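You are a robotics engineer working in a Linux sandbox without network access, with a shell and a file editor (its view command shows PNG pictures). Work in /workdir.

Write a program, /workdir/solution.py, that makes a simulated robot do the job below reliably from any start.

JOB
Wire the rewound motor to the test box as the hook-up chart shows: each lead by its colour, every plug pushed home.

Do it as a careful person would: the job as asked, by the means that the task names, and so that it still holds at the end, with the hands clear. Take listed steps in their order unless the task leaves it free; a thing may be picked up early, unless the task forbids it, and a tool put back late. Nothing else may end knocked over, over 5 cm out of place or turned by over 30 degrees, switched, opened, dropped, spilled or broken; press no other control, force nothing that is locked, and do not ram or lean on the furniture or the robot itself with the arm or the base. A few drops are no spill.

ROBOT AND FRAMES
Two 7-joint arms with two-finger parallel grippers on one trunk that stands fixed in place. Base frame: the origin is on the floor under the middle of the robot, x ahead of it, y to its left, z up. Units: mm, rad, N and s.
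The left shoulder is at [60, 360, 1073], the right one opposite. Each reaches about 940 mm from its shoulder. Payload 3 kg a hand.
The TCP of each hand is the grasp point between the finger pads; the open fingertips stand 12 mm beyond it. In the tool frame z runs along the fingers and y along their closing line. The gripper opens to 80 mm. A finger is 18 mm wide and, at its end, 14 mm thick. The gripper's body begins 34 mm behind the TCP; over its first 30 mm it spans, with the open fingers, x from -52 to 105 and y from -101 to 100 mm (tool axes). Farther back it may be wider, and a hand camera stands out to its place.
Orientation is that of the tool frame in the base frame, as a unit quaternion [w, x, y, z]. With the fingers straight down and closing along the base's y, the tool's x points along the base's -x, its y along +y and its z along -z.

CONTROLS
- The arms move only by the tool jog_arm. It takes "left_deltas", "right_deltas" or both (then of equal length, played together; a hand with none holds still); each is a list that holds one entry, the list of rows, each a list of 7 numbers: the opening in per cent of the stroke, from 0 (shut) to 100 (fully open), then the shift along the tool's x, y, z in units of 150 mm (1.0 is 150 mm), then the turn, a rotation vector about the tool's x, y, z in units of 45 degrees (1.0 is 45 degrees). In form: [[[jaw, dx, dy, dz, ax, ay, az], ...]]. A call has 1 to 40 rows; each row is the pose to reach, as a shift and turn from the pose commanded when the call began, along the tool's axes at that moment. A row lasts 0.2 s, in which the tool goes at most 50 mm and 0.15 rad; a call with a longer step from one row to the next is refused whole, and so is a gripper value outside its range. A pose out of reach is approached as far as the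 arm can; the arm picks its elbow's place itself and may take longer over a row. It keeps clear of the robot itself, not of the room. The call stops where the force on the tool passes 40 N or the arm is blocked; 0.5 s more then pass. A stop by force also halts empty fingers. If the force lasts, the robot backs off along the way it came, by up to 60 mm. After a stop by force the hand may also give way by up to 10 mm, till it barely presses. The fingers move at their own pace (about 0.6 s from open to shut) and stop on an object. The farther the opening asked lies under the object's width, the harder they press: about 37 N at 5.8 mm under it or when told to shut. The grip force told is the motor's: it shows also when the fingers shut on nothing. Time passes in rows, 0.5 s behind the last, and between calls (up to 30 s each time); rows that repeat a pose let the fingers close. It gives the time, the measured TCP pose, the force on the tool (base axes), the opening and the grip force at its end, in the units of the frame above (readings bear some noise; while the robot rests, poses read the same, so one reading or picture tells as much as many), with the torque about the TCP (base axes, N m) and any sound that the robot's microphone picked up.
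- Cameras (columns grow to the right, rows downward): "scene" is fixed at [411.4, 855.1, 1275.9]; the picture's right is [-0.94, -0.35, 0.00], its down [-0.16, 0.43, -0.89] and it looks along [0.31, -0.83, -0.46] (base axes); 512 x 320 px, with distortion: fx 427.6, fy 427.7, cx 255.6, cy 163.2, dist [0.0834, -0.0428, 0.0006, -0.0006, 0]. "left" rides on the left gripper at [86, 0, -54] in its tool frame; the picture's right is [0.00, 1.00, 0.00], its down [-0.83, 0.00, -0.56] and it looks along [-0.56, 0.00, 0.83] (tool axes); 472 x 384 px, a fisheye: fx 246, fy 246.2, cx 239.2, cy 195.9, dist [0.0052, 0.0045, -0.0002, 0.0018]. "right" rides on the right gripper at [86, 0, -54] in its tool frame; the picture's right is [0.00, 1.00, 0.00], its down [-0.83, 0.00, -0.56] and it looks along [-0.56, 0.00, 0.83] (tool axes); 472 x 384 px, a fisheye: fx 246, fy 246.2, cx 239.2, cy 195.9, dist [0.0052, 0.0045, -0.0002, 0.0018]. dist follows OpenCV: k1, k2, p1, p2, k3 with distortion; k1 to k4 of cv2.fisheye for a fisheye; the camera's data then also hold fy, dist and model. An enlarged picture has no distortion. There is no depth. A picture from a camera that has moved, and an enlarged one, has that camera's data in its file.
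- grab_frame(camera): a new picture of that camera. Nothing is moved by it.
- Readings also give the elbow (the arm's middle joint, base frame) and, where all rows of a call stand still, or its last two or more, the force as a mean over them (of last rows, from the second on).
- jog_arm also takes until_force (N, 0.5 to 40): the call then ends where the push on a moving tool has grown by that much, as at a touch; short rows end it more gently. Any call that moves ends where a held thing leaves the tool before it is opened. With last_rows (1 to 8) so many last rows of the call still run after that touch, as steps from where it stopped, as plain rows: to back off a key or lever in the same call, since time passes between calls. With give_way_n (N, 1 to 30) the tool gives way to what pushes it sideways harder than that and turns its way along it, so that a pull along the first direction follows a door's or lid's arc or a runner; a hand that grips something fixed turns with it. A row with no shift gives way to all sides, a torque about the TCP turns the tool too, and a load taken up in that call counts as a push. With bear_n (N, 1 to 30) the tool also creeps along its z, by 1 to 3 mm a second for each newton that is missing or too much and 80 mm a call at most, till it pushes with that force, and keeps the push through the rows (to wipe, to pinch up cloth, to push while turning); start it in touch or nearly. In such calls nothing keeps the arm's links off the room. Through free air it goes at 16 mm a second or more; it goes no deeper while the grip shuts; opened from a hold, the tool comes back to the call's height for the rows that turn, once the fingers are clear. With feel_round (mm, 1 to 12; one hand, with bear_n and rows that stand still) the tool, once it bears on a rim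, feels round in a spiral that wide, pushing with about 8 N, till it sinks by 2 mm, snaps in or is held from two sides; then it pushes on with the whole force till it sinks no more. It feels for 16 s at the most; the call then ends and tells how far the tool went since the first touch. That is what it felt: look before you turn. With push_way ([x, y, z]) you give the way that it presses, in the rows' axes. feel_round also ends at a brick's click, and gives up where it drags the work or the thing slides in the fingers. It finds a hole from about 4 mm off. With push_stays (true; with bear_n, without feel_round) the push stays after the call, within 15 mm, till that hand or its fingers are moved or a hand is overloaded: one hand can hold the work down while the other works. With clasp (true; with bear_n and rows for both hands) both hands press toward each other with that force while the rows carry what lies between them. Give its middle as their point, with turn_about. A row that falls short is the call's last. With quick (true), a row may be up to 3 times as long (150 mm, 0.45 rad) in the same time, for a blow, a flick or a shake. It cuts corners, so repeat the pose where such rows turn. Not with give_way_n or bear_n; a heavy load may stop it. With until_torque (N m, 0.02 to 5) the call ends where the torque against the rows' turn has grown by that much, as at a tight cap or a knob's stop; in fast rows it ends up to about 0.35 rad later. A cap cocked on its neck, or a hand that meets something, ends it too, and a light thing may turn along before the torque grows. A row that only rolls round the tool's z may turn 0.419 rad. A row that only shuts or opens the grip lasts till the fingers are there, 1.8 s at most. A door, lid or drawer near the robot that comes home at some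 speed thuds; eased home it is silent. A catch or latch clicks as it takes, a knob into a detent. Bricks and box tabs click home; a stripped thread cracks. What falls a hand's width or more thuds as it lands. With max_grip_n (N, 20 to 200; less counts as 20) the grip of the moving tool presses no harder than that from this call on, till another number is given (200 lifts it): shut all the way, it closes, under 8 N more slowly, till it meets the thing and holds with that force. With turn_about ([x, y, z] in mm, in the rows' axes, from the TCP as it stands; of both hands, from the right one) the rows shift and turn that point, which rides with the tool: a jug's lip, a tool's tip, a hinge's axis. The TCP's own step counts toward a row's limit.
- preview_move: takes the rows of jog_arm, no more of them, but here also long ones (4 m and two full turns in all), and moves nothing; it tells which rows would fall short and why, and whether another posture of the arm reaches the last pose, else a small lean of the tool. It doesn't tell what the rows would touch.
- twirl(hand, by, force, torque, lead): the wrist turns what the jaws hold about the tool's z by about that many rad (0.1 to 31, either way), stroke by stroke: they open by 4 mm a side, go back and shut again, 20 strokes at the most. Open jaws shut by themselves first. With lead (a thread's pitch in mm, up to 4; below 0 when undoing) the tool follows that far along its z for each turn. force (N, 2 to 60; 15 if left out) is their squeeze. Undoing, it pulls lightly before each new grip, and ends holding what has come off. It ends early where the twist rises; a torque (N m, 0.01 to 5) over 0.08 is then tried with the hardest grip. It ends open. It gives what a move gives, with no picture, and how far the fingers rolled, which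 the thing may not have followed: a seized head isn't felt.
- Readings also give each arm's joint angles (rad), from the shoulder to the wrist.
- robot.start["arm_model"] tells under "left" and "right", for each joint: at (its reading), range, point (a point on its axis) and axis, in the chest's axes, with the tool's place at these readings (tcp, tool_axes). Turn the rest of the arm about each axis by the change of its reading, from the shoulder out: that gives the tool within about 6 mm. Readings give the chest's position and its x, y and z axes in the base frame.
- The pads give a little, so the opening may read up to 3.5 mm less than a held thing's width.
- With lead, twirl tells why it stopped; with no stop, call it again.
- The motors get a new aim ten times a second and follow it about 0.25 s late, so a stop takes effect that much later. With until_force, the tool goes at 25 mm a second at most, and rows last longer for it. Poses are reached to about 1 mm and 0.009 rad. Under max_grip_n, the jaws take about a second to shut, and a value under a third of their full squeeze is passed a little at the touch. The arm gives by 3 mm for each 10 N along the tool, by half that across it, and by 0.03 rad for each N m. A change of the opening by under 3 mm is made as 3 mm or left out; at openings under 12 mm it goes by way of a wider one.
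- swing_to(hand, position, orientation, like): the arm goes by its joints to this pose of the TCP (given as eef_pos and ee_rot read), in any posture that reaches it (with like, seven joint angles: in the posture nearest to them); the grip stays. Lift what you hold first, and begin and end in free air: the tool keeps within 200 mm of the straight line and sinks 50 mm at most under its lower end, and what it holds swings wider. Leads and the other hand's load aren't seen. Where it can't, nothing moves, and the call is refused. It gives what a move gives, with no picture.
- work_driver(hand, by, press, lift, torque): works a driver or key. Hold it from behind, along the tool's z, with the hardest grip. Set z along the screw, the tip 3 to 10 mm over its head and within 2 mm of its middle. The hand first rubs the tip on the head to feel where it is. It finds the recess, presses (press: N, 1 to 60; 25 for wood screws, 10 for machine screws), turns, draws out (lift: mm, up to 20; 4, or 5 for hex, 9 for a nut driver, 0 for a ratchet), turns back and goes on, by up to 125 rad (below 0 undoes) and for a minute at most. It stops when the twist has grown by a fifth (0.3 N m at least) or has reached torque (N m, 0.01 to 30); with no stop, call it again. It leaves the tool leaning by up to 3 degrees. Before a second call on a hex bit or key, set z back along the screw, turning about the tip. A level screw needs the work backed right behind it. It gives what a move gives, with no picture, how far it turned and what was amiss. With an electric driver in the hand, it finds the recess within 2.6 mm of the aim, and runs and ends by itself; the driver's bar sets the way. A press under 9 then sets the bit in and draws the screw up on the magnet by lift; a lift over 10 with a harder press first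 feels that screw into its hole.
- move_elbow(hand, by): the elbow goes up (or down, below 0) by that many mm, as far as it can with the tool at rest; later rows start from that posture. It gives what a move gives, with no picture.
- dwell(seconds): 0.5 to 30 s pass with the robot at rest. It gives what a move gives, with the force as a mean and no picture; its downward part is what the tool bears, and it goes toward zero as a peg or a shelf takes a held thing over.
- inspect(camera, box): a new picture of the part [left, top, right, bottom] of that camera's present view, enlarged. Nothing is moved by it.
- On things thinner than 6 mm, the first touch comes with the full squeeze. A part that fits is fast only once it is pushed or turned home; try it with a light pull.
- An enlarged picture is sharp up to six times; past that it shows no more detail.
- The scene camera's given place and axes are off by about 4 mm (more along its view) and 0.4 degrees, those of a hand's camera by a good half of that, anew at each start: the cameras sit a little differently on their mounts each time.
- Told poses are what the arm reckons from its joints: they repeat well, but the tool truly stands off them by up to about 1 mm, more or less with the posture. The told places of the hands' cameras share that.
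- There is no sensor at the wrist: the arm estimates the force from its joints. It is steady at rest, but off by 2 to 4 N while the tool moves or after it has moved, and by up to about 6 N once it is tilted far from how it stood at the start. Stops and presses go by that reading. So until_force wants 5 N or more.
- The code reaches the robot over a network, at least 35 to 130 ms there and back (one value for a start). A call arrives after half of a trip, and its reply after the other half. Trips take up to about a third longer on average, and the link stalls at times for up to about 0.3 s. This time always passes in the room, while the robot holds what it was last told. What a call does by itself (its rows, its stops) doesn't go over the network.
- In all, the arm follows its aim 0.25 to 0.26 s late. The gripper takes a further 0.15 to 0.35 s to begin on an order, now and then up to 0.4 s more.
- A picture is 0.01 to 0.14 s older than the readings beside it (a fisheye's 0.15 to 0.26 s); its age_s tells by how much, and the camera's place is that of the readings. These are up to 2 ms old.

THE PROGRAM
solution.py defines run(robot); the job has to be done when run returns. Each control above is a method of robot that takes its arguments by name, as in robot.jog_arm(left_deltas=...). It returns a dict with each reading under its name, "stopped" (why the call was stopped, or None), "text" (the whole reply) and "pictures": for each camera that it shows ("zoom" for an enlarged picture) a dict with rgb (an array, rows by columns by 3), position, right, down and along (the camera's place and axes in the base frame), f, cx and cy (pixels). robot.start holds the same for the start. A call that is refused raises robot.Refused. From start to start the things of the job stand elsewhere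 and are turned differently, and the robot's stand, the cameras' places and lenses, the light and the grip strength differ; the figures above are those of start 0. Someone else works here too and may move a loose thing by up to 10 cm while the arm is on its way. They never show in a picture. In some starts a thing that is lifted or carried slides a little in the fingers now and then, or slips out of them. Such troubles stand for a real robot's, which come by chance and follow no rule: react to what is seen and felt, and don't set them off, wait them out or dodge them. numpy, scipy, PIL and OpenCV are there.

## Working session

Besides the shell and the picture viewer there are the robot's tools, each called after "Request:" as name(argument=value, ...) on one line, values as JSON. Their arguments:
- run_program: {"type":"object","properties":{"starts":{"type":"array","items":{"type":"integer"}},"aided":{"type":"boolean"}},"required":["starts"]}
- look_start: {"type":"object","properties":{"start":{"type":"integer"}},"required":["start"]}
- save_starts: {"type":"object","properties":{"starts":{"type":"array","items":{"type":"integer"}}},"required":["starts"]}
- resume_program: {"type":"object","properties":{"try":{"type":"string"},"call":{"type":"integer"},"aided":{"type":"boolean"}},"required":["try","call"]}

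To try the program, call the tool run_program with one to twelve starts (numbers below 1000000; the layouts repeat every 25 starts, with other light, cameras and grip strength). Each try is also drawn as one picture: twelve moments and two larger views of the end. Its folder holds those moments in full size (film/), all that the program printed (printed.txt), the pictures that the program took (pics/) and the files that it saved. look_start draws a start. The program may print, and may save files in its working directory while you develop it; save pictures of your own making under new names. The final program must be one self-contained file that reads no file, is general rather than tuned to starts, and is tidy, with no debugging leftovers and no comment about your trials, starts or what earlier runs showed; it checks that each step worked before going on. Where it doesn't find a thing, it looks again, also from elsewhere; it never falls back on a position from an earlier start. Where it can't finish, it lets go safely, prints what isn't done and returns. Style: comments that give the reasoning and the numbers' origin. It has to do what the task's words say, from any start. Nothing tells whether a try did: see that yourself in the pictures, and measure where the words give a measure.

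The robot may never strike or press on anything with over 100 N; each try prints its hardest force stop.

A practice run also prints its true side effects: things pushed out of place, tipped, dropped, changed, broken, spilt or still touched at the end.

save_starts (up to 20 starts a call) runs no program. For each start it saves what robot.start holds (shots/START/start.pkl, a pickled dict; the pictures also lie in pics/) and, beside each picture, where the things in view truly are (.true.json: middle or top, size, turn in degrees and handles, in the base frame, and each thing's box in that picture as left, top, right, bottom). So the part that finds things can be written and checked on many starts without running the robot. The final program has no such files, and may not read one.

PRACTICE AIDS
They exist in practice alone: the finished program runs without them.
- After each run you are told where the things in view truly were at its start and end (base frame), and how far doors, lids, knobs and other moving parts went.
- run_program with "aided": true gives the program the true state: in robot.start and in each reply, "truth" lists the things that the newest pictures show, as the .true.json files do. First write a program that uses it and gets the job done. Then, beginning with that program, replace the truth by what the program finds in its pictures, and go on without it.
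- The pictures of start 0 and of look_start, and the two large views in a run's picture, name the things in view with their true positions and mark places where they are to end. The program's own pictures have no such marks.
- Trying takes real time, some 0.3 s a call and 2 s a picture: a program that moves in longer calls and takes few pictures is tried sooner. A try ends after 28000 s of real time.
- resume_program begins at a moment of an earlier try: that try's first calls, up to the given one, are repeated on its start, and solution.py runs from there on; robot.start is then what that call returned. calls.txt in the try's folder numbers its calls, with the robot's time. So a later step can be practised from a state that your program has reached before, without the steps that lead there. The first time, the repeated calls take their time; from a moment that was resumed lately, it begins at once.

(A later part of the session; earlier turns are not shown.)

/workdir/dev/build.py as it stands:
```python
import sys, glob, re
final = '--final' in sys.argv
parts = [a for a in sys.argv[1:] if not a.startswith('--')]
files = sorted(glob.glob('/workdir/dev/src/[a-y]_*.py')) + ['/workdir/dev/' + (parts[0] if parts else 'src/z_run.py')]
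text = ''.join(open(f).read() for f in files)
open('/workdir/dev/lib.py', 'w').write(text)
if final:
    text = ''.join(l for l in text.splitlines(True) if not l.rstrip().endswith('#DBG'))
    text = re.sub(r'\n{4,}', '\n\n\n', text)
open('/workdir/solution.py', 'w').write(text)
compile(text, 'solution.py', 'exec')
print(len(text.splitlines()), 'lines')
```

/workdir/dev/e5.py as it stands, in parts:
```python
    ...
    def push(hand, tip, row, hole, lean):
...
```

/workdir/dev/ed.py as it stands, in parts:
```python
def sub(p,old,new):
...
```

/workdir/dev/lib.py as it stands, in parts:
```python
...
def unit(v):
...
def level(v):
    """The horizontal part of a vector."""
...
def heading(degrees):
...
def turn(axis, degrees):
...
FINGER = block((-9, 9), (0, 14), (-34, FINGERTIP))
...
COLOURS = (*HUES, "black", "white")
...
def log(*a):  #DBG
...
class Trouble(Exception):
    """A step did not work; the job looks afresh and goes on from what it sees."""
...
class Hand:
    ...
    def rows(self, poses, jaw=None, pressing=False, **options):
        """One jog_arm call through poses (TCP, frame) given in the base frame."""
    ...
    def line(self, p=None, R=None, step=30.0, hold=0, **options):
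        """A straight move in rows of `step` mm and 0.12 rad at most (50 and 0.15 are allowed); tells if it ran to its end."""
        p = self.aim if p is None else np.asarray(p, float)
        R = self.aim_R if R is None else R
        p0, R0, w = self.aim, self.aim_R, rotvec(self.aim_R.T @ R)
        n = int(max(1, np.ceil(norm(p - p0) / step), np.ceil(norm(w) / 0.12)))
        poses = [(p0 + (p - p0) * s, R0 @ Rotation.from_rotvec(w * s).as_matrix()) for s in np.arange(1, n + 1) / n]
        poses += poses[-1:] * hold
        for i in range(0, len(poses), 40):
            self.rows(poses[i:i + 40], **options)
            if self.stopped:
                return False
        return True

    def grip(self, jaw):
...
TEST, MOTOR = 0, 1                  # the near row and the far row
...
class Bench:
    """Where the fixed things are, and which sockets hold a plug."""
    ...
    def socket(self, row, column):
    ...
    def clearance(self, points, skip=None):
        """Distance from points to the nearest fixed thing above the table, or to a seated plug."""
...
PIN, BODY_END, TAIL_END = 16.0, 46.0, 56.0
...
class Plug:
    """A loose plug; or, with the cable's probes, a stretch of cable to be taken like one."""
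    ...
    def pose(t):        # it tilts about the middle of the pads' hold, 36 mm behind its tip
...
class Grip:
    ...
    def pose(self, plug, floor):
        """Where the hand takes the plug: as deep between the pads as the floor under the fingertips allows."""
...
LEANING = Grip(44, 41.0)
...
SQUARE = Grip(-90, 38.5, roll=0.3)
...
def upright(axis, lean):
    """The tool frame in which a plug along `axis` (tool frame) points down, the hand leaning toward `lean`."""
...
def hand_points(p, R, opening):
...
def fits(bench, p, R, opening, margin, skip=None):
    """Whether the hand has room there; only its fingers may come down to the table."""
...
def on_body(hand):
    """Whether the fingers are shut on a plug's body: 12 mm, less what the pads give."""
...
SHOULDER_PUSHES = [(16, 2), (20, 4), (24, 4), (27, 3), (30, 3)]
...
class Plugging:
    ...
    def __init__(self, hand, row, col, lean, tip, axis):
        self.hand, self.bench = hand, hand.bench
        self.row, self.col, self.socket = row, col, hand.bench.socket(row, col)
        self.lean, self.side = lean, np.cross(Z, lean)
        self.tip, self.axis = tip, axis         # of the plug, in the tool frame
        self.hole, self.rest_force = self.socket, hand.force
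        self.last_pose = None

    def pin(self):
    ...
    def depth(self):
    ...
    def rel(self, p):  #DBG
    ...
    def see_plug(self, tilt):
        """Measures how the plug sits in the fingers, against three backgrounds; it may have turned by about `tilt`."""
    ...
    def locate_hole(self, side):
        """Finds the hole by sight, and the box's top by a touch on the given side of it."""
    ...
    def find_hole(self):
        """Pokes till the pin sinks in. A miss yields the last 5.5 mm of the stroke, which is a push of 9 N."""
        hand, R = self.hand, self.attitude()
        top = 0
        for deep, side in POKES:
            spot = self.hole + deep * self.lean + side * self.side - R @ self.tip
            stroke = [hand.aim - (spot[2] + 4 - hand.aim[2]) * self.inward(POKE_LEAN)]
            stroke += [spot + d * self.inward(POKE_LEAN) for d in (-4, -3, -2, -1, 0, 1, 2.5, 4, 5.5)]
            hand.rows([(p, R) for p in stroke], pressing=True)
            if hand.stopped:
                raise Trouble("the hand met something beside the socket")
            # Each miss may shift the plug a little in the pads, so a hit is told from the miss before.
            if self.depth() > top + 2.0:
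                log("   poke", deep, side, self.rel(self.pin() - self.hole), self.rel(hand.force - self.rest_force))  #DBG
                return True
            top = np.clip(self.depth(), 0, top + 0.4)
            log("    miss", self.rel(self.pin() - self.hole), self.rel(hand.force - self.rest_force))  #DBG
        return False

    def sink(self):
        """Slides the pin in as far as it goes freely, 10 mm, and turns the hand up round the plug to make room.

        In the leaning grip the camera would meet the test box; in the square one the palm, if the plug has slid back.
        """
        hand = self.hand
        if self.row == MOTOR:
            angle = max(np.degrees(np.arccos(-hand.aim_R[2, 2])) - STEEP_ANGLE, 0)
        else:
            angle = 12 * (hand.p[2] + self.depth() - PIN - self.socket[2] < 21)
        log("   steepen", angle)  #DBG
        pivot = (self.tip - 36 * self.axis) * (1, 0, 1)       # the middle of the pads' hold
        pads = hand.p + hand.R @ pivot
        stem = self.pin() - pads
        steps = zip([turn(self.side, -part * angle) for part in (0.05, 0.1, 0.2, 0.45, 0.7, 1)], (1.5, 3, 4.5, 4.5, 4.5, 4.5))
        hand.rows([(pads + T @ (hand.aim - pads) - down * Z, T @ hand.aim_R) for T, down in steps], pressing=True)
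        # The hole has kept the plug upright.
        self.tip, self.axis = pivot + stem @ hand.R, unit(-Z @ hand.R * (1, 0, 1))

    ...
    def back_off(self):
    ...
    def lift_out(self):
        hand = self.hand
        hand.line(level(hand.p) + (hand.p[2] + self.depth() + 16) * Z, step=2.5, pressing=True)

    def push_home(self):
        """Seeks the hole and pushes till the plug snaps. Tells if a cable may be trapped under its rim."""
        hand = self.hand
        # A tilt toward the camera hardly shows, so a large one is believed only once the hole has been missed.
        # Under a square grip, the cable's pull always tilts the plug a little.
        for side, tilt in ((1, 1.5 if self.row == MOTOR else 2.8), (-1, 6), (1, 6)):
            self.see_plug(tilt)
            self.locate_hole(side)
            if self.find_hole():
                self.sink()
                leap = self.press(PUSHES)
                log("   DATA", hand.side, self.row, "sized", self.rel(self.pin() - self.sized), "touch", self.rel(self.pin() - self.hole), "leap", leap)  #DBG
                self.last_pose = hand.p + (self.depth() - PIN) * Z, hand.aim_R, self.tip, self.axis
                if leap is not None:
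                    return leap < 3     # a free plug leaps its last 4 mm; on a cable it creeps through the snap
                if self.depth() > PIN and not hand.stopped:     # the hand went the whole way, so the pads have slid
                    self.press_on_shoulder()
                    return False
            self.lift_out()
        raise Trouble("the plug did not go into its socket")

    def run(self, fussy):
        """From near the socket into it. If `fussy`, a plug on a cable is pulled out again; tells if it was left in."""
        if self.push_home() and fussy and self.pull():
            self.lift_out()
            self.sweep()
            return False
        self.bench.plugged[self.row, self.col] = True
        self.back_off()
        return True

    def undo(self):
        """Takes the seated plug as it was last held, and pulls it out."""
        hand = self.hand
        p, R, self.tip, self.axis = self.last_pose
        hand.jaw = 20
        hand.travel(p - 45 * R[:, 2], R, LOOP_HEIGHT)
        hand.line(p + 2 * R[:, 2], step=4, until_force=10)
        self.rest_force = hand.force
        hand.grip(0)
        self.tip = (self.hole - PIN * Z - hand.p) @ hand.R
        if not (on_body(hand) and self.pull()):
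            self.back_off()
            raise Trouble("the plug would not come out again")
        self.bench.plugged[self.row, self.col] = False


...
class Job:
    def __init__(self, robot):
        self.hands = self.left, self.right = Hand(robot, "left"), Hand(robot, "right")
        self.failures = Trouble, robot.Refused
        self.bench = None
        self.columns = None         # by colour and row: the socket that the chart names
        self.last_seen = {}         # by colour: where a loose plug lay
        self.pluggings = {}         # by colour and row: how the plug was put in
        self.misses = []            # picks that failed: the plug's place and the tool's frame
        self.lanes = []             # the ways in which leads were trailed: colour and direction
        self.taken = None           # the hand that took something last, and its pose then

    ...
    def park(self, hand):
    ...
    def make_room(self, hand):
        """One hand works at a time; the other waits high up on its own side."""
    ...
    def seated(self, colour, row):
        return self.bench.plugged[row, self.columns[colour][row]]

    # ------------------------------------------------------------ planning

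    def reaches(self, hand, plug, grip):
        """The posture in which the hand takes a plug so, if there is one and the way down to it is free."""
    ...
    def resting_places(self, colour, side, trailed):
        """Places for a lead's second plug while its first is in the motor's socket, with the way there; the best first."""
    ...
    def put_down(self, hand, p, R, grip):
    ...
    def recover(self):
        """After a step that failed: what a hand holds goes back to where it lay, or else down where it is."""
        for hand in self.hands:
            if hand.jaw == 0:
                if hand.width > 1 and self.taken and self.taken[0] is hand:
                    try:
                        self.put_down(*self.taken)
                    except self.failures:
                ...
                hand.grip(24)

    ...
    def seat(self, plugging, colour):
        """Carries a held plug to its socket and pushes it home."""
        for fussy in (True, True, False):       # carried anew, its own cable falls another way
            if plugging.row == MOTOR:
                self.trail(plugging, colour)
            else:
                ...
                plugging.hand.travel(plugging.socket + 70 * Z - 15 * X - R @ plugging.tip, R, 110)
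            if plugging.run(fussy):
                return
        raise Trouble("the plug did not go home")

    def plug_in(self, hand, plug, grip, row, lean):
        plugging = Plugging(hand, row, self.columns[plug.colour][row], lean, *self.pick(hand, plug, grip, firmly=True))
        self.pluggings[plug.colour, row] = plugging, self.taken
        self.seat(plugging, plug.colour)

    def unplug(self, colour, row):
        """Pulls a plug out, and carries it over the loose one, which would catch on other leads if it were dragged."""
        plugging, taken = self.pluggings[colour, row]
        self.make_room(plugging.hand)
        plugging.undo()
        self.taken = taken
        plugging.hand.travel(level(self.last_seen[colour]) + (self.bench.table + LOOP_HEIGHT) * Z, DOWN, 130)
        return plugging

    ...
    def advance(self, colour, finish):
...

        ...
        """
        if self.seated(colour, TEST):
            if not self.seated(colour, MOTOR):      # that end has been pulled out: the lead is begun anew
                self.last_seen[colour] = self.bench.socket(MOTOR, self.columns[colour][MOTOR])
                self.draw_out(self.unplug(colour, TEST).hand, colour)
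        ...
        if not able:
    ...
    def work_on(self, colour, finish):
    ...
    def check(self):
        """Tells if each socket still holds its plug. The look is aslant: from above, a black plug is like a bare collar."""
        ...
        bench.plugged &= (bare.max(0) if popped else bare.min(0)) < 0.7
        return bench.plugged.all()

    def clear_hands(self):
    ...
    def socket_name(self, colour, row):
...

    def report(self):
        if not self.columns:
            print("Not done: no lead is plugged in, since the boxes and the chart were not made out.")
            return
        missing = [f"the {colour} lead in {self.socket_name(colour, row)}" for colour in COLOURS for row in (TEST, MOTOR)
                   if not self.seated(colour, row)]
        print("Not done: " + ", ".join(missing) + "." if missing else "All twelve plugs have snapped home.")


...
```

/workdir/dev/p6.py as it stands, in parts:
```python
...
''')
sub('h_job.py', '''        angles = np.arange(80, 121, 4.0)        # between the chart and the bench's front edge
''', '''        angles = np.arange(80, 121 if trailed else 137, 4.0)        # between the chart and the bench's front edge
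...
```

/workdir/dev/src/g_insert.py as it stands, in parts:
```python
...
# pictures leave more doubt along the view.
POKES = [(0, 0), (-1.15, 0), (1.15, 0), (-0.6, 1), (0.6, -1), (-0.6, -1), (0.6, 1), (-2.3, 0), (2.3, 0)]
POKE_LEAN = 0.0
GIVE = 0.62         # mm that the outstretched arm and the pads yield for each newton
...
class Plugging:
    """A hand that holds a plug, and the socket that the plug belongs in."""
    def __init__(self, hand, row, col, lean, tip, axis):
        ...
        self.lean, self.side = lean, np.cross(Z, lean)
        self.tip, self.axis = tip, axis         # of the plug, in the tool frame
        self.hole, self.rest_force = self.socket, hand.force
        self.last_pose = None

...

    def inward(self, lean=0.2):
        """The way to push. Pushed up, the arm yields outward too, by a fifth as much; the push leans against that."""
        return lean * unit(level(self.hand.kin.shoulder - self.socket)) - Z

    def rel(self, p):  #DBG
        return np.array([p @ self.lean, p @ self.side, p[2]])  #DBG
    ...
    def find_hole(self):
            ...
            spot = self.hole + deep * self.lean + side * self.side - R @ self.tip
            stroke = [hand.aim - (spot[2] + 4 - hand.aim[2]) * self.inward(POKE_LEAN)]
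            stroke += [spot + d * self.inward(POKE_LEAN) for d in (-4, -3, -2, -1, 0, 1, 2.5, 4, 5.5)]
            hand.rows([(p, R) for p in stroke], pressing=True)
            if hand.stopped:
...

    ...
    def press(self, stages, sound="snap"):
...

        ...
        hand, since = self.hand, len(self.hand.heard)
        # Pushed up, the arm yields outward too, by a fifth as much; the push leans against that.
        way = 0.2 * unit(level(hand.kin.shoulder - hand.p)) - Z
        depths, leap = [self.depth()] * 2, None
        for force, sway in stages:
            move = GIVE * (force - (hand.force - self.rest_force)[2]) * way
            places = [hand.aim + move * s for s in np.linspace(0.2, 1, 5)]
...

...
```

```bash
cd /workdir/dev && sed -i 's/^POKE_LEAN = 0.0/POKE_LEAN = 0.2/' src/g_insert.py && python3 build.py e17.py && cat > t31.py <<'E'
import glob,re,sys,numpy as np
num=lambda s:[float(x) for x in re.findall(r'-?\d+\.?\d*',s)]
A=[]
for f in sorted(glob.glob('../runs/04[0-8]*/printed.txt')):
    att=0; col=None
    for l in open(f):
        s=l.strip()
        if s.startswith('====='): col,row=s.split()[1],int(s.split()[2]); att=0
        if s.startswith('trailed'): row=1; att=0
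        if s.startswith('hole touch') and col:
            att+=1; cur=dict(f=f[8:20],col=col,row=row,att=att,touch=num(s)[:3],miss=[],hit=None); A.append(cur)
        if s.startswith('miss') and col: cur['miss'].append(num(s)[:3])
        if s.startswith('poke') and col: cur['hit']=num(s)[2:5]
        if s.startswith('DATA') and col: cur['end']=num(s)[4:6]
for row in (0,1):
    B=[a for a in A if a['row']==row and a['att']==1]
    h=np.array([a['hit'][0] for a in B if not a['miss']]); print(row,'first hits',len(h),np.percentile(h,[0,5,25,50,75,95,100]).round(2))
    for a in B:
        if a['miss']: print('  ',a['f'],a['col'],'touch',a['touch'][0],'miss',[m[0] for m in a['miss'][:3]],'side',a['miss'][0][1],'hit',a['hit'])
E
python3 t31.py
```

```text
1722 lines
0 first hits 59 [-1.39 -0.93 -0.41 -0.16  0.    0.21  0.36]
   045_start57/ blue touch -1.04 miss [-0.92, -1.82] side -0.72 hit [-0.42, -0.06, -4.69]
   048_start158 blue touch -1.19 miss [-0.41, -1.92] side -0.76 hit [-0.11, -0.38, -4.57]
   048_start161 white touch -0.62 miss [-0.54, -1.07] side -0.0 hit [0.23, -0.2, -4.56]
   048_start57/ black touch -1.01 miss [-0.43, -1.43] side -0.27 hit [0.17, 0.39, -4.17]
   048_start60/ yellow touch -2.99 miss [-0.9, -1.4, 0.9] side 0.14 hit None
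   048_start60/ blue touch 0.39 miss [-0.43, -2.08] side -0.05 hit [0.64, 0.1, -4.9]
1 first hits 62 [-2.21 -1.24 -0.63 -0.41 -0.08  0.33  0.54]
   042_start59/ blue touch -0.64 miss [-0.54, -1.55, 0.25] side 0.09 hit None
   045_start55/ white touch -1.73 miss [-1.75] side 0.15 hit [-2.22, 0.04, -4.44]
   045_start60/ yellow touch -0.45 miss [-0.73, -2.46, 0.78] side 0.65 hit None
   045_start84/ yellow touch -1.05 miss [-0.01, -0.61, 1.43] side 0.02 hit None
   045_start84/ green touch -1.57 miss [-1.36] side -0.18 hit [-1.41, -0.06, -4.21]
   048_start126 white touch -2.05 miss [0.11, -1.03] side -0.51 hit [1.48, -0.12, -4.29]
   048_start126 green touch -0.99 miss [-0.72] side 0.29 hit [-1.27, 0.27, -4.89]
   048_start154 white touch -0.56 miss [-1.64, -3.36, 0.02] side 0.13 hit None
   048_start154 white touch -0.86 miss [-0.47, -1.67, 0.13] side 0.8 hit None
   048_start154 blue touch -0.92 miss [-0.94] side 0.38 hit [-1.2, 0.21, -4.0]
   048_start158 red touch -2.01 miss [-0.61] side 0.14 hit [-0.63, 0.03, -4.11]
   048_start57/ yellow touch -0.95 miss [-1.38] side -0.23 hit [-1.34, -0.23, -4.58]
   048_start57/ red touch 0.6 miss [-0.67] side 1.21 hit [-1.27, 0.37, -4.56]
```

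Request:
resume_program(try="048_start154", call=319)

```text
start 154: the program ran to its end; ended at 647 s after 47 calls; force stops 0; side effects: test white lead a is still touched; test black lead is still touched; picture: runs/050_start154/film.png
truly, at the start (base frame, mm): red test lead middle [677.0, 349.0, 724.0]; red plug middle [608.0, 272.0, 726.0], turned 154.0 degrees; red plug middle [646.0, 247.0, 726.0], turned 147.0 degrees; blue test lead middle [595.0, -289.0, 722.0]; blue plug middle [611.0, -185.0, 726.0], turned -21.0 degrees; blue plug middle [652.0, -201.0, 726.0], turned 103.0 degrees; yellow test lead middle [703.0, 346.0, 724.0]; yellow plug middle [719.0, 244.0, 726.0], turned 17.0 degrees; yellow plug middle [759.0, 255.0, 726.0], turned 23.0 degrees; black test lead middle [740.0, -337.0, 723.0]; black plug middle [703.0, -238.0, 726.0], turned 179.0 degrees; black plug middle [746.0, -232.0, 726.0], turned 17.0 degrees; green test lead middle [822.0, 326.0, 722.0]; green plug middle [812.0, 221.0, 726.0], turned 12.0 degrees; green plug middle [855.0, 226.0, 726.0], turned -180.0 degrees; white test lead middle [812.0, -381.0, 723.0]
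truly, at the end (base frame, mm): red test lead middle [855.0, 103.0, 755.0]; red plug middle [772.0, 215.0, 726.0], turned 40.0 degrees; red plug middle [812.0, 60.0, 772.0], turned 167.0 degrees; blue test lead middle [595.0, -289.0, 722.0]; blue plug middle [611.0, -185.0, 726.0], turned -21.0 degrees; blue plug middle [652.0, -201.0, 726.0], turned 103.0 degrees; yellow test lead middle [764.0, 34.0, 793.0]; yellow plug middle [812.0, -20.0, 772.0], turned 171.0 degrees; yellow plug middle [697.0, 20.0, 772.0], turned -135.0 degrees; black test lead middle [779.0, -16.0, 840.0]; black plug middle [812.0, 20.0, 772.0], turned 16.0 degrees; black plug middle [697.0, -20.0, 772.0], turned -173.0 degrees; green test lead middle [822.0, 326.0, 722.0]; green plug middle [812.0, 221.0, 726.0], turned 13.0 degrees; green plug middle [855.0, 226.0, 726.0], turned -180.0 degrees; white test lead middle [833.0, -114.0, 760.0]
   picture 1 right t 571.4
   picture 2 right t 573.1
   picture 3 right t 575.1
   held [ 0.49 -2.09  5.83  1.12 -0.01  0.  ] q 4.47 tip [26.27 -2.08 32.48]
   picture 4 right t 578.4
   socket [ 1.87 -0.34  3.91] clear 0.55
   stopped right [805.4 -66.8 802.8] stopped in row 14 (right hand): the force on the tool changed by as much as was asked; the commanded pose now lies on the row's line, as far along as the tool got [-0.2  0.7  3.1]
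   picture 5 right t 583.0
   held [-0.17 -0.2  -0.04  0.04 -0.02  0.  ] q 3.56 tip [26.14 -2.3  32.37]
   hole touch [-1.62  0.04 -0.78] tip moved [-0.02  0.21  0.17] tilt [ 0.04  0.   -1.  ] reach 44.6
    miss [-0.11  3.63  0.3 ] [-0.72  0.36 10.6 ]
    miss [-1.3   3.83  0.1 ] [-1.23  0.11  8.4 ]
    miss [ 0.73  3.61 -0.09] [-2.3   0.37  8.5 ]
    miss [0.07 3.53 0.01] [-1.97  1.95  9.7 ]
    miss [-0.98  3.57 -0.09] [-0.74 -0.91  8.8 ]
    miss [ 0.83  3.2  -0.1 ] [-3.3  -0.98  6.9 ]
    miss [-0.35  3.56  0.01] [-2.72  0.41  7.9 ]
    miss [-1.38  3.51  0.01] [-2.94  0.38  7.3 ]
    miss [ 0.96  3.25 -0.2 ] [-2.42 -1.18  8.1 ]
   picture 6 right t 610.1
   picture 7 right t 611.9
   picture 8 right t 613.9
   held [0.26 0.02 0.63 0.34 0.16 0.  ] q 3.81 tip [26.91 -2.16 31.96]
   picture 9 right t 618.3
   socket [ 1.63 -0.39  3.68] clear 0.54
   stopped right [803.3 -58.  802.6] stopped in row 14 (right hand): the force on the tool changed by as much as was asked; the commanded pose now lies on the row's line, as far along as the tool got [ 1.2 -0.9  2.1]
   picture 10 right t 622.7
   held [-0.34  0.21 -0.43 -0.01 -0.19 -0.  ] q 3.91 tip [26.36 -2.08 32.03]
   hole touch [-1.39  0.01 -0.66] tip moved [-0.45 -0.08  0.32] tilt [ 0.03  0.   -1.  ] reach 44.4
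    miss [ 0.42 -0.15  0.19] [-0.76 -0.37  7.7 ]
    miss [-1.25 -0.1  -0.21] [-0.19  0.07  6.6 ]
    miss [ 1.78 -0.2  -0.01] [ 0.88 -0.83  8.4 ]
    miss [-0.52  0.49 -0.11] [ 1.67 -0.68  7.6 ]
    miss [ 0.9  -1.85 -0.01] [-0.25 -2.56  7.9 ]
    miss [-0.42 -1.14 -0.  ] [-1.09  1.75  8.5 ]
    miss [ 0.87  0.54 -0.01] [-0.2  -1.52 10.5 ]
    miss [-2.83 -0.09 -1.51] [-2.25 -0.71  4.1 ]
    miss [ 2.76 -0.43  0.29] [ 0.76  0.06 10.  ]
False
```

```bash
cd /workdir/dev && python3 - <<'E'
from ed import sub
sub('g_insert.py', "POKE_LEAN = 0.2\n", "")
sub('g_insert.py', """POKES = [(0, 0), (-1.15, 0), (1.15, 0), (-0.6, 1), (0.6, -1), (-0.6, -1), (0.6, 1), (-2.3, 0), (2.3, 0)]
""", """POKES = [(1.15 * k, 0) for k in (0, -1, 1, -2, 2, -3, -4, 3)] + [(-0.6, 1), (0.6, -1), (-0.6, -1), (0.6, 1)]
""")
sub('g_insert.py', """            stroke = [hand.aim - (spot[2] + 4 - hand.aim[2]) * self.inward(POKE_LEAN)]
            stroke += [spot + d * self.inward(POKE_LEAN) for d in (-4, -3, -2, -1, 0, 1, 2.5, 4, 5.5)]
""", """            stroke = [hand.aim - (spot[2] + 4 - hand.aim[2]) * self.way]
            stroke += [spot + down * self.way for down in (-4, -3, -2, -1, 0, 1, 2.5, 4, 5.5)]
""")
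sub('g_insert.py', """    def inward(self, lean=0.2):
        \"\"\"The way to push. Pushed up, the arm yields outward too, by a fifth as much; the push leans against that.\"\"\"
        return lean * unit(level(self.hand.kin.shoulder - self.socket)) - Z

""", "")
sub('g_insert.py', """        self.tip, self.axis = tip, axis         # of the plug, in the tool frame
""", """        # Pushed up, the arm yields outward too, by a fifth as much, and would tilt the plug; each push leans against that.
        self.way = 0.2 * unit(level(hand.kin.shoulder - self.socket)) - Z
        self.tip, self.axis = tip, axis         # of the plug, in the tool frame
""")
sub('g_insert.py', """        # Pushed up, the arm yields outward too, by a fifth as much; the push leans against that.
        way = 0.2 * unit(level(hand.kin.shoulder - hand.p)) - Z
""", "")
sub('g_insert.py', "self.rest_force)[2]) * way", "self.rest_force)[2]) * self.way")
E
cat > e17.py <<'E'


def run(robot):
    job = Job(robot)
    hand = job.right
    b = job.bench = job.left.bench = hand.bench = Bench(np.array([694.14, -3.05, 758.2]), 0.038)
    b.plugged[:] = [[0,0,1,1,0,0],[0,1,1,1,0,0]]
    hand.jaw = 0
    lean = heading(180 + 19)
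    tip = np.array([21.23, 0, 36.68]) if hand.time < 700 else np.array([20.3, 0, 38.69])
    g = Plugging(hand, MOTOR, 4, lean, tip, LEANING.axis)
    log(g.run(True))
E
python3 build.py e17.py
```

```text
1707 lines
```

Request:
resume_program(try="048_start154", call=319)

```text
start 154: the program ran to its end; ended at 635 s after 31 calls; force stops 0; side effects: test black lead is still touched; picture: runs/051_start154/film.png
truly, at the start (base frame, mm): red test lead middle [677.0, 349.0, 724.0]; red plug middle [608.0, 272.0, 726.0], turned 154.0 degrees; red plug middle [646.0, 247.0, 726.0], turned 147.0 degrees; blue test lead middle [595.0, -289.0, 722.0]; blue plug middle [611.0, -185.0, 726.0], turned -21.0 degrees; blue plug middle [652.0, -201.0, 726.0], turned 103.0 degrees; yellow test lead middle [703.0, 346.0, 724.0]; yellow plug middle [719.0, 244.0, 726.0], turned 17.0 degrees; yellow plug middle [759.0, 255.0, 726.0], turned 23.0 degrees; black test lead middle [740.0, -337.0, 723.0]; black plug middle [703.0, -238.0, 726.0], turned 179.0 degrees; black plug middle [746.0, -232.0, 726.0], turned 17.0 degrees; green test lead middle [822.0, 326.0, 722.0]; green plug middle [812.0, 221.0, 726.0], turned 12.0 degrees; green plug middle [855.0, 226.0, 726.0], turned -180.0 degrees; white test lead middle [812.0, -381.0, 723.0]
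truly, at the end (base frame, mm): red test lead middle [855.0, 103.0, 755.0]; red plug middle [772.0, 215.0, 726.0], turned 40.0 degrees; red plug middle [812.0, 60.0, 772.0], turned 167.0 degrees; blue test lead middle [595.0, -289.0, 722.0]; blue plug middle [611.0, -185.0, 726.0], turned -21.0 degrees; blue plug middle [652.0, -201.0, 726.0], turned 103.0 degrees; yellow test lead middle [764.0, 34.0, 793.0]; yellow plug middle [812.0, -20.0, 772.0], turned 171.0 degrees; yellow plug middle [697.0, 20.0, 772.0], turned -135.0 degrees; black test lead middle [779.0, -12.0, 850.0]; black plug middle [812.0, 20.0, 772.0], turned 16.0 degrees; black plug middle [697.0, -20.0, 772.0], turned -173.0 degrees; green test lead middle [822.0, 326.0, 722.0]; green plug middle [812.0, 221.0, 726.0], turned 13.0 degrees; green plug middle [855.0, 226.0, 726.0], turned -180.0 degrees; white test lead middle [834.0, -114.0, 755.0]
   picture 1 right t 571.4
   picture 2 right t 573.1
   picture 3 right t 575.3
   held [ 0.13 -2.12  6.38  0.79 -0.11  0.  ] q 4.44 tip [26.27 -2.18 32.  ]
   picture 4 right t 580.0
   socket [ 2.09 -0.41  3.22] clear 0.56
   stopped right [805.7 -66.8 803. ] stopped in row 13 (right hand): the force on the tool changed by as much as was asked; the commanded pose now lies on the row's line, as far along as the tool got [2.1 0.5 2.1]
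   picture 5 right t 584.2
   held [ 0.72  0.07 -0.16 -0.04 -0.07 -0.  ] q 3.58 tip [26.64 -2.15 32.64]
   hole touch [-0.92  0.03 -0.46] tip moved [-0.16 -0.02 -0.72] tilt [ 0.03  0.   -1.  ] reach 44.8
    miss [-0.18 -0.57 -0.4 ] [0.57 0.44 7.2 ]
    miss [-1.19 -0.02 -0.3 ] [2.25 0.71 9.4 ]
    miss [ 0.93 -0.32 -0.5 ] [0.2  1.52 7.5 ]
    miss [-2.17 -0.1  -0.3 ] [2.48 1.05 6.1 ]
    miss [ 2.32  0.04 -0.4 ] [ 1.19 -1.47  7.4 ]
   poke -3.45 0 [-3.37  0.13 -4.31] [-0.1  -0.28  0.3 ]
   steepen 9.75
   press 14 0 [-2.92 -0.3  -5.15] [ 2.1  1.5 13.4] 11.1
   press 18 0 [-2.69 -0.31 -5.34] [ 1.12  1.41 16.5 ] 11.1
   press 20 1 [-2.52 -0.14 -5.84] [ 3.23  0.79 18.8 ] 11.3
   press 22 2 [  0.49  -0.16 -11.46] [ 8.98  0.29 17.4 ] 11.1
   press 24 3 [  0.42  -0.16 -12.45] [ 8.23  0.87 20.8 ] 11.3
    heard: snap
   press 26 4 [  0.66   0.   -17.15] [ 8.83  0.77 17.  ] 11.3
   press 26 5 [ -0.05  -0.14 -18.24] [ 5.87  2.31 21.1 ] 11.3
   DATA right 1 sized [ -0.97  -0.11 -18.7 ] touch [ -0.05  -0.14 -18.24] leap 5.7
True
```

Request:
resume_program(try="048_start154", call=424)

```text
start 154: the program ran to its end; ended at 820 s after 31 calls; force stops 0; side effects: test black lead is still touched; picture: runs/052_start154/film.png
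truly, at the start (base frame, mm): red test lead middle [677.0, 349.0, 724.0]; red plug middle [608.0, 272.0, 726.0], turned 154.0 degrees; red plug middle [646.0, 247.0, 726.0], turned 147.0 degrees; blue test lead middle [595.0, -289.0, 722.0]; blue plug middle [611.0, -185.0, 726.0], turned -21.0 degrees; blue plug middle [652.0, -201.0, 726.0], turned 103.0 degrees; yellow test lead middle [703.0, 346.0, 724.0]; yellow plug middle [719.0, 244.0, 726.0], turned 17.0 degrees; yellow plug middle [759.0, 255.0, 726.0], turned 23.0 degrees; black test lead middle [740.0, -337.0, 723.0]; black plug middle [703.0, -238.0, 726.0], turned 179.0 degrees; black plug middle [746.0, -232.0, 726.0], turned 17.0 degrees; green test lead middle [822.0, 326.0, 722.0]; green plug middle [812.0, 221.0, 726.0], turned 12.0 degrees; green plug middle [855.0, 226.0, 726.0], turned -180.0 degrees; white test lead middle [812.0, -381.0, 723.0]
truly, at the end (base frame, mm): red test lead middle [855.0, 103.0, 755.0]; red plug middle [772.0, 215.0, 726.0], turned 40.0 degrees; red plug middle [812.0, 60.0, 772.0], turned 167.0 degrees; blue test lead middle [595.0, -289.0, 722.0]; blue plug middle [611.0, -185.0, 726.0], turned -21.0 degrees; blue plug middle [652.0, -201.0, 726.0], turned 103.0 degrees; yellow test lead middle [764.0, 34.0, 793.0]; yellow plug middle [812.0, -20.0, 772.0], turned 171.0 degrees; yellow plug middle [697.0, 20.0, 772.0], turned -135.0 degrees; black test lead middle [776.0, -12.0, 853.0]; black plug middle [812.0, 20.0, 772.0], turned 15.0 degrees; black plug middle [697.0, -20.0, 772.0], turned -173.0 degrees; green test lead middle [822.0, 326.0, 722.0]; green plug middle [812.0, 221.0, 726.0], turned 13.0 degrees; green plug middle [855.0, 226.0, 726.0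], turned -180.0 degrees; white test lead middle [854.0, -145.0, 779.0]
   picture 1 right t 758.2
   picture 2 right t 760.0
   picture 3 right t 762.1
   held [ 3.72 -2.2   5.36  0.75 -0.06  0.  ] q 3.96 tip [27.08 -2.22 37.3 ]
   picture 4 right t 765.8
   socket [ 1.69 -0.23  3.88] clear 0.6
   stopped right [804.  -67.2 807.2] stopped in row 16 (right hand): the force on the tool changed by as much as was asked; the commanded pose now lies on the row's line, as far along as the tool got [-0.1  0.7  1.5]
   picture 5 right t 771.3
   held [ 0.01  0.1   0.2   0.04 -0.28  0.  ] q 3.51 tip [27.26 -2.29 37.15]
   hole touch [-1.28  0.04 -0.7 ] tip moved [ 0.23  0.07 -0.  ] tilt [ 0.04  0.   -1.  ] reach 49.0
    miss [ 0.17  0.46 -0.39] [-1.    1.09  7.3 ]
    miss [-1.02  0.94 -0.28] [-1.98  1.    5.7 ]
    miss [ 1.77  0.45 -0.39] [-3.51  0.26  8.3 ]
    miss [-1.76 -0.01 -0.49] [-3.3  -0.66  7.3 ]
    miss [ 2.66  0.32 -0.39] [-3.86  0.16  6.9 ]
    miss [-3.13 -0.28 -1.19] [-4.45 -1.85  7.4 ]
   poke -4.6 0 [-3.32  0.12 -4.82] [-3.83 -0.69  5.  ]
   steepen 9.8
   press 14 0 [-3.3   0.05 -5.26] [-0.07 -0.82 12.3 ] 10.9
   press 18 0 [-3.48  0.08 -5.35] [ 2.21 -0.34 16.6 ] 10.9
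   press 20 1 [-3.61 -0.03 -5.42] [ 0.37 -0.76 18.5 ] 10.9
   press 22 2 [-1.75 -0.02 -8.53] [ 6.6  -0.48 20.7 ] 10.9
    heard: snap
   press 24 3 [  0.86   0.09 -17.29] [ 4.63  1.16 12.8 ] 10.9
   press 26 4 [  0.03  -0.06 -17.73] [ 2.73  0.86 23.  ] 10.9
   DATA right 1 sized [ -1.25  -0.01 -18.44] touch [  0.03  -0.06 -17.73] leap 11.88
True
```

```bash
cd /workdir/dev && python3 - <<'E'
from ed import sub
g='g_insert.py'; h='h_job.py'
sub(g, """        self.last_pose = None
""", """        self.last_pose, self.home = None, False
""")
sub(g, '''        """Pokes till the pin sinks in. A miss yields the last 5.5 mm of the stroke, which is a push of 9 N."""
''', '''        """Pokes till the pin sinks in; gives how far off that was along the view, or None.

        In a miss the arm yields the last 5.5 mm of the stroke, which is a push of 9 N.
        """
''')
sub(g, """                return True
            top = np.clip""", """                return deep
            top = np.clip""")
sub(g, """self.rel(hand.force - self.rest_force))  #DBG
        return False

    def sink(self):""", """self.rel(hand.force - self.rest_force))  #DBG
        return None

    def sink(self, off):""")
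sub(g, """        steps = zip([turn(self.side, -part * angle) for part in (0.05, 0.1, 0.2, 0.45, 0.7, 1)], (1.5, 3, 4.5, 4.5, 4.5, 4.5))
        hand.rows([(pads + T @ (hand.aim - pads) - down * Z, T @ hand.aim_R) for T, down in steps], pressing=True)
""", """        # A hole that was found more than one poke off tells of a tilted plug; the hand goes back to right it.
        back = (np.clip(off, -POKE_STEP, POKE_STEP) - off) * self.lean
        steps = [(turn(self.side, -part * angle), min(3 * part, 1) * back - down * Z)
                 for part, down in ((0.05, 1.5), (0.1, 3), (0.2, 4.5), (0.45, 4.5), (0.7, 4.5), (1, 4.5))]
        hand.rows([(pads + T @ (hand.aim - pads) + shift, T @ hand.aim_R) for T, shift in steps], pressing=True)
""")
sub(g, "POKES = [(1.15 * k, 0)", "POKE_STEP = 1.15\nPOKES = [(POKE_STEP * k, 0)")
sub(g, """        hand.line(level(hand.p) + (hand.p[2] + self.depth() + 16) * Z, step=2.5, pressing=True)
""", """        hand.line(level(hand.p) + (hand.p[2] + self.depth() + 16) * Z, step=2.5, pressing=True)
        self.bench.plugged[self.row, self.col] = not on_body(hand)
""")
sub(g, """            if self.find_hole():
                self.sink()
""", """            off = self.find_hole()
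            if off is not None:
                self.sink(off)
""")
sub(g, """                if leap is not None:
                    return leap < 3 """, """                self.bench.plugged[self.row, self.col] = True
                if leap is not None:
                    return leap < 3 """)
sub(g, """        self.bench.plugged[self.row, self.col] = True
        self.back_off()
        return True
""", """        self.home = True
        self.back_off()
        return True
""")
sub(g, '''        """Takes the seated plug as it was last held, and pulls it out."""
        hand = self.hand
        p, R, self.tip, self.axis = self.last_pose
''', '''        """Takes the plug in the socket as it was last held, and pulls it out."""
        hand = self.hand
        p, R, self.tip, self.axis = self.last_pose
        if not fits(self.bench, p, R, 12, -3, (self.row, self.col)):
            raise Trouble("other plugs stand in the way of the one that is to come out")
''')
sub(g, """            raise Trouble("the plug would not come out again")
        self.bench.plugged[self.row, self.col] = False
""", """            raise Trouble("the plug would not come out again")
        self.bench.plugged[self.row, self.col] = self.home = False
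""")
sub(h, """        self.lanes = []  """, """        self.pushed = []            # colour and row, for each time that a plug was brought to its socket
        self.lanes = []  """)
sub(h, """        return self.bench.plugged[row, self.columns[colour][row]]
""", """        return self.bench.plugged[row, self.columns[colour][row]]

    def home(self, colour, row):
        return self.seated(colour, row) and self.pluggings[colour, row][0].home
""")
sub(h, """        for fussy in (True, True, False):       # carried anew, its own cable falls another way
""", """        for _ in range(2):      # carried anew, its own cable falls another way
""")
sub(h, """            if plugging.run(fussy):
""", """            self.pushed.append((colour, plugging.row))
            if plugging.run(fussy=self.pushed.count(self.pushed[-1]) < 5):      # in the end, any snap is better than none
""")
sub(h, """        self.pluggings[plug.colour, row] = plugging, self.taken
""", """        if row == TEST:     # should it have to be put down again, it is laid so that its cable runs straight
            places = (place for place, _ in self.resting_places(plug.colour, hand.sign, trailed=False))
            place = next((place for place in places if self.reaches(hand, place, SQUARE) is not None), None)
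            if place:
                self.taken = hand, *SQUARE.pose(place, self.bench.table), SQUARE
                self.last_seen[plug.colour] = place.middle
        self.pluggings[plug.colour, row] = plugging, self.taken
""")
sub(h, '''    def unplug(self, colour, row):
        """Pulls a plug out, and carries it over the loose one, which would catch on other leads if it were dragged."""
        plugging, taken = self.pluggings[colour, row]
        self.make_room(plugging.hand)
        plugging.undo()
        self.taken = taken
''', '''    def pull_out(self, colour, row):
        plugging, taken = self.pluggings[colour, row]
        self.make_room(plugging.hand)
        plugging.undo()
        self.taken = taken
        return plugging

    def unplug(self, colour, row):
        """Pulls a plug out, and carries it over the loose one, which would catch on other leads if it were dragged."""
        plugging = self.pull_out(colour, row)
''')
sub(h, """        if self.seated(colour, TEST):
            if not self.seated(colour, MOTOR): """, """        for row in (TEST, MOTOR):
            if self.seated(colour, row) and not self.home(colour, row):     # it had to be left standing in its socket
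                self.pull_out(colour, row)
                self.put_down(*self.taken)
        if self.seated(colour, TEST):
            if not self.seated(colour, MOTOR): """)
sub(h, """                if not self.seated(colour, MOTOR):
                    self.work_on(colour, finish=False)""", """                if not self.home(colour, MOTOR):
                    self.work_on(colour, finish=False)""")
sub(h, "        return bench.plugged.all()\n", "        return not self.missing()\n")
sub(h, '''    def report(self):
        if not self.columns:
            print("Not done: no lead is plugged in, since the boxes and the chart were not made out.")
            return
        missing = [f"the {colour} lead in {self.socket_name(colour, row)}" for colour in COLOURS for row in (TEST, MOTOR)
                   if not self.seated(colour, row)]
        print("Not done: " + ", ".join(missing) + "." if missing else "All twelve plugs have snapped home.")
''', '''    def missing(self):
        return [f"the {colour} lead in {self.socket_name(colour, row)}" for colour in COLOURS for row in (TEST, MOTOR)
                if not self.home(colour, row)]

    def report(self):
        if not self.columns:
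            print("Not done: no lead is plugged in, since the boxes and the chart were not made out.")
        else:
            print("Not done: " + ", ".join(self.missing()) + "." if self.missing() else "All twelve plugs have snapped home.")
''')
sub(h, """        self.taken = None           # the hand that took something last, and its pose then""",
"""        self.taken = None           # the hand that took something last, and the pose in which to put it down""")
sub(h, '''"""After a step that failed: what a hand holds goes back to where it lay, or else down where it is."""''',
'''"""After a step that failed: what a hand holds goes back to the table, or else down where it is."""''')
E
cat > e18.py <<'E'


def run(robot):
    job = Job(robot)
    b = job.bench = job.left.bench = job.right.bench = Bench(np.array([694.14, -3.05, 758.2]), 0.038)
    b.plugged[:] = [[0,1,1,1,1,0],[1,1,1,1,1,1]]
    job.columns = dict(red=(0,1), blue=(1,5), yellow=(2,3), black=(3,2), green=(4,0), white=(5,4))
    class P: home = True
    for c in COLOURS:
        for row in (0, 1): job.pluggings[c, row] = P, None
    job.last_seen["white"] = np.array([794., -245, 724])
    job.work_on("white", True)
    job.park(job.right)
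    job.check()
    job.report()
E
python3 build.py e18.py; sed -n '794,799p' ../runs/048_start154/calls.txt | tr '\n' ';'
python3 - <<'E'
from lib import *
b=Bench(np.array([694.14, -3.05, 758.2]), 0.038)
for pl in ([[0,1,1,1,1,0],[1]*6],[[0,0,1,1,0,0],[1]*6]):
    b.plugged[:]=pl
    for col in range(6):
      for yaw in (19,):
        sign=1 if col<3 else -1
        lean=heading(180-sign*yaw); ax=turn(Y,33)@Z; R=upright(ax,lean)
        for reach in (40,45,49):
            p=b.socket(1,col)+(reach-16)*Z+7*lean
            pts=hand_points(p,R,12); room=b.clearance(pts,(1,col)); n=2*len(FINGER)
            print(col,reach,room[n:].min().round(1),room[:n].min().round(1),end=' | ')
      print()
E
```

```text
1743 lines
794 1423.8 s swing_to;795 1425.6 s swing_to;796 1427.1 s swing_to;797 1429.2 s swing_to;798 1430.9 s jog_arm;799 1431.0 s inspect;0 40 13.2 8.6 | 0 45 18.2 12.7 | 0 49 22.2 12.7 | 
1 40 11.7 5.1 | 1 45 15.5 5.3 | 1 49 17.5 6.6 | 
2 40 -1.1 5.1 | 2 45 -1.1 5.3 | 2 49 -1.1 6.6 | 
3 40 -1.2 5.1 | 3 45 -1.2 5.4 | 3 49 -1.2 6.7 | 
4 40 11.7 5.1 | 4 45 15.5 5.4 | 4 49 17.4 6.7 | 
5 40 13.2 8.6 | 5 45 18.2 12.7 | 5 49 22.2 12.7 | 
0 40 13.2 8.6 | 0 45 18.2 12.7 | 0 49 22.2 12.7 | 
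1 40 11.7 5.1 | 1 45 15.5 5.3 | 1 49 18.9 6.6 | 
2 40 5.4 5.1 | 2 45 9.0 5.3 | 2 49 12.3 6.6 | 
3 40 5.5 5.1 | 3 45 9.0 5.4 | 3 49 12.3 6.7 | 
4 40 11.7 5.1 | 4 45 15.5 5.4 | 4 49 18.9 6.7 | 
5 40 13.2 8.6 | 5 45 18.2 12.7 | 5 49 22.2 12.7 | 
```

```bash
cd /workdir/dev && python3 - <<'E'
from ed import sub
sub('g_insert.py', '''        if not fits(self.bench, p, R, 12, -3, (self.row, self.col)):
            raise Trouble("other plugs stand in the way of the one that is to come out")
''', '')
E
python3 build.py e18.py
```

```text
1741 lines
```

Request:
resume_program(try="048_start154", call=798)

```text
start 154: the program ran to its end; ended at 1522 s after 54 calls; force stops 1, the hardest at 41 N; side effects: none; picture: runs/053_start154/film.png
truly, at the start (base frame, mm): red test lead middle [677.0, 349.0, 724.0]; red plug middle [608.0, 272.0, 726.0], turned 154.0 degrees; red plug middle [646.0, 247.0, 726.0], turned 147.0 degrees; blue test lead middle [595.0, -289.0, 722.0]; blue plug middle [611.0, -185.0, 726.0], turned -21.0 degrees; blue plug middle [652.0, -201.0, 726.0], turned 103.0 degrees; yellow test lead middle [703.0, 346.0, 724.0]; yellow plug middle [719.0, 244.0, 726.0], turned 17.0 degrees; yellow plug middle [759.0, 255.0, 726.0], turned 23.0 degrees; black test lead middle [740.0, -337.0, 723.0]; black plug middle [703.0, -238.0, 726.0], turned 179.0 degrees; black plug middle [746.0, -232.0, 726.0], turned 17.0 degrees; green test lead middle [822.0, 326.0, 722.0]; green plug middle [812.0, 221.0, 726.0], turned 12.0 degrees; green plug middle [855.0, 226.0, 726.0], turned -180.0 degrees; white test lead middle [812.0, -381.0, 723.0]
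truly, at the end (base frame, mm): red test lead middle [856.0, 104.0, 755.0]; red plug middle [772.0, 214.0, 726.0], turned 40.0 degrees; red plug middle [812.0, 60.0, 772.0], turned 167.0 degrees; blue test lead middle [788.0, 29.0, 812.0]; blue plug middle [783.0, -72.0, 770.0], turned 115.0 degrees; blue plug middle [697.0, 60.0, 772.0], turned -148.0 degrees; yellow test lead middle [763.0, 34.0, 793.0]; yellow plug middle [812.0, -20.0, 772.0], turned 171.0 degrees; yellow plug middle [697.0, 20.0, 772.0], turned -135.0 degrees; black test lead middle [784.0, -35.0, 822.0]; black plug middle [812.0, 20.0, 772.0], turned 13.0 degrees; black plug middle [697.0, -20.0, 772.0], turned -174.0 degrees; green test lead middle [760.0, 38.0, 813.0]; green plug middle [812.0, 100.0, 772.0], turned 170.0 degrees; green plug middle [707.0, -63.0, 768.0], turned 75.0 degrees; white test lead middle [696.0, -95.0, 772.0]
===== white 0 True
   picture 1 right t 1436.6
   picture 2 right t 1438.2
search white [ 794. -245.  724.] [<white [ 794.7 -243.1  724.2] yaw -47 dip -0 s 0.89>]
   pick right <white [ 794.7 -243.1  724.2] yaw -47 dip -0 s 0.89> <grip -90 skew 30 open 38>
   picture 3 right t 1444.1
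   close <white [ 796.  -241.9  724.2] yaw -48 dip -0 s 0.84>
   picture 4 right t 1446.5
   close <white [ 795.5 -242.3  724.2] yaw -48 dip -0 s 0.82>
   gripped 11.1 z 0.1 [ 0.48  1.17 -0.45  1.22  0.55  0.88  0.23]
   prior [-37.89  -0.     7.6 ] [-1.  0.  0.]
   picture 5 right t 1464.5
   picture 6 right t 1466.8
   picture 7 right t 1468.6
   held [-8.54  2.23  5.31  0.1   0.61  0.  ] q 1.5 tip [-29.35  -2.59   2.22]
   picture 8 right t 1471.7
   socket [ 2.85 -5.65  3.46] clear 0.65
   stopped right [ 688.7 -105.1  789.9] stopped in row 13 (right hand): the force on the tool changed by as much as was asked; the commanded pose now lies on the row's line, as far along as the tool got [0.7 3.4 4.7]
   picture 9 right t 1475.8
   held [-0.24  0.15  0.24  0.19 -1.   -0.  ] q 2.1 tip [-29.11  -2.1    1.87]
   hole touch [-0.36 -0.05 -0.88] tip moved [0.35 0.48 0.24] tilt [ 0.    0.02 -1.  ] reach 31.7
   poke 0.0 0 [-0.21  0.38 -3.87] [-1.1  3.   5. ]
   steepen 12
   press 14 0 [-1.92  0.13 -9.88] [-6.1  2.5 12.6] 11.3
   press 18 0 [ -1.72   0.18 -10.55] [-5.9  2.6 16.5] 11.3
   press 20 1 [ -1.1    0.38 -13.17] [-3.9  1.6 14. ] 11.3
    heard: snap
   press 22 2 [ -1.27   0.13 -15.45] [-3.7  2.3 20.8] 11.3
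   press 24 3 [ -1.26   0.08 -15.45] [-4.   2.2 24.7] 11.3
   DATA right 0 sized [ -1.62   0.04 -16.33] touch [ -1.26   0.08 -15.45] leap 4.9
   picture 10 right t 1520.2
   picture 11 right t 1521.8
check [ 1.    0.11 -0.01  0.08  0.15  0.09 -0.25 -0.36 -0.05 -0.46  0.4   1.  ] [ 1.   -0.18 -0.25  0.16  0.07  0.2  -0.27 -0.44 -0.07 -0.57  0.14  0.96] [0, 0]
Not done: the red lead in test socket 1, the blue lead in motor socket 6.
```

```bash
cd /workdir/dev && cat > e19.py <<'E'


def run(robot):
    job = Job(robot)
    hand = job.right
    b = job.bench = job.left.bench = hand.bench = Bench(np.array([694.14, -3.05, 758.2]), 0.038)
    b.plugged[:] = [[0,0,1,1,0,0],[0,1,1,1,0,0]]
    b.chart[b.map[..., 0] > 900] = 0
    b.chart[np.abs(b.map[..., 1]) > 200] = 999
    job.columns = dict(red=(0,1), blue=(1,5), yellow=(2,3), black=(3,2), green=(4,0), white=(5,4))
    class P: home = True
    for c in COLOURS:
        for row in (0, 1): job.pluggings[c, row] = P, None
    real, done = Plugging.push_home, set()
    def fake(self):
        global SHOULDER_PUSHES
        if self.row in done: return real(self)
        done.add(self.row)
        self.see_plug(2); self.locate_hole(1); self.sink(self.find_hole())
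        self.last_pose = hand.p + (self.depth() - PIN) * Z, hand.aim_R, self.tip, self.axis
        self.bench.plugged[self.row, self.col] = True
        self.back_off()
        raise Trouble("FAKE")
    Plugging.push_home = fake
    hand.jaw = 0
    g = Plugging(hand, MOTOR, 4, heading(180 + 19), np.array([21.23, 0, 36.68]), LEANING.axis)
    job.taken = hand, *LEANING.pose(Plug("white", np.array([780., -285, 724.2]), heading(95.)), b.table), LEANING
    job.pluggings["white", MOTOR] = g, job.taken
    job.last_seen["white"] = np.array([760., -245, 724])
    try:
        g.run(True)
    except Trouble as t:
        log(t); job.recover()
    job.work_on("white", False)
    job.work_on("white", True)
    job.park(job.right)
    job.check()
    job.report()
E
python3 build.py e19.py
```

```text
1764 lines
```

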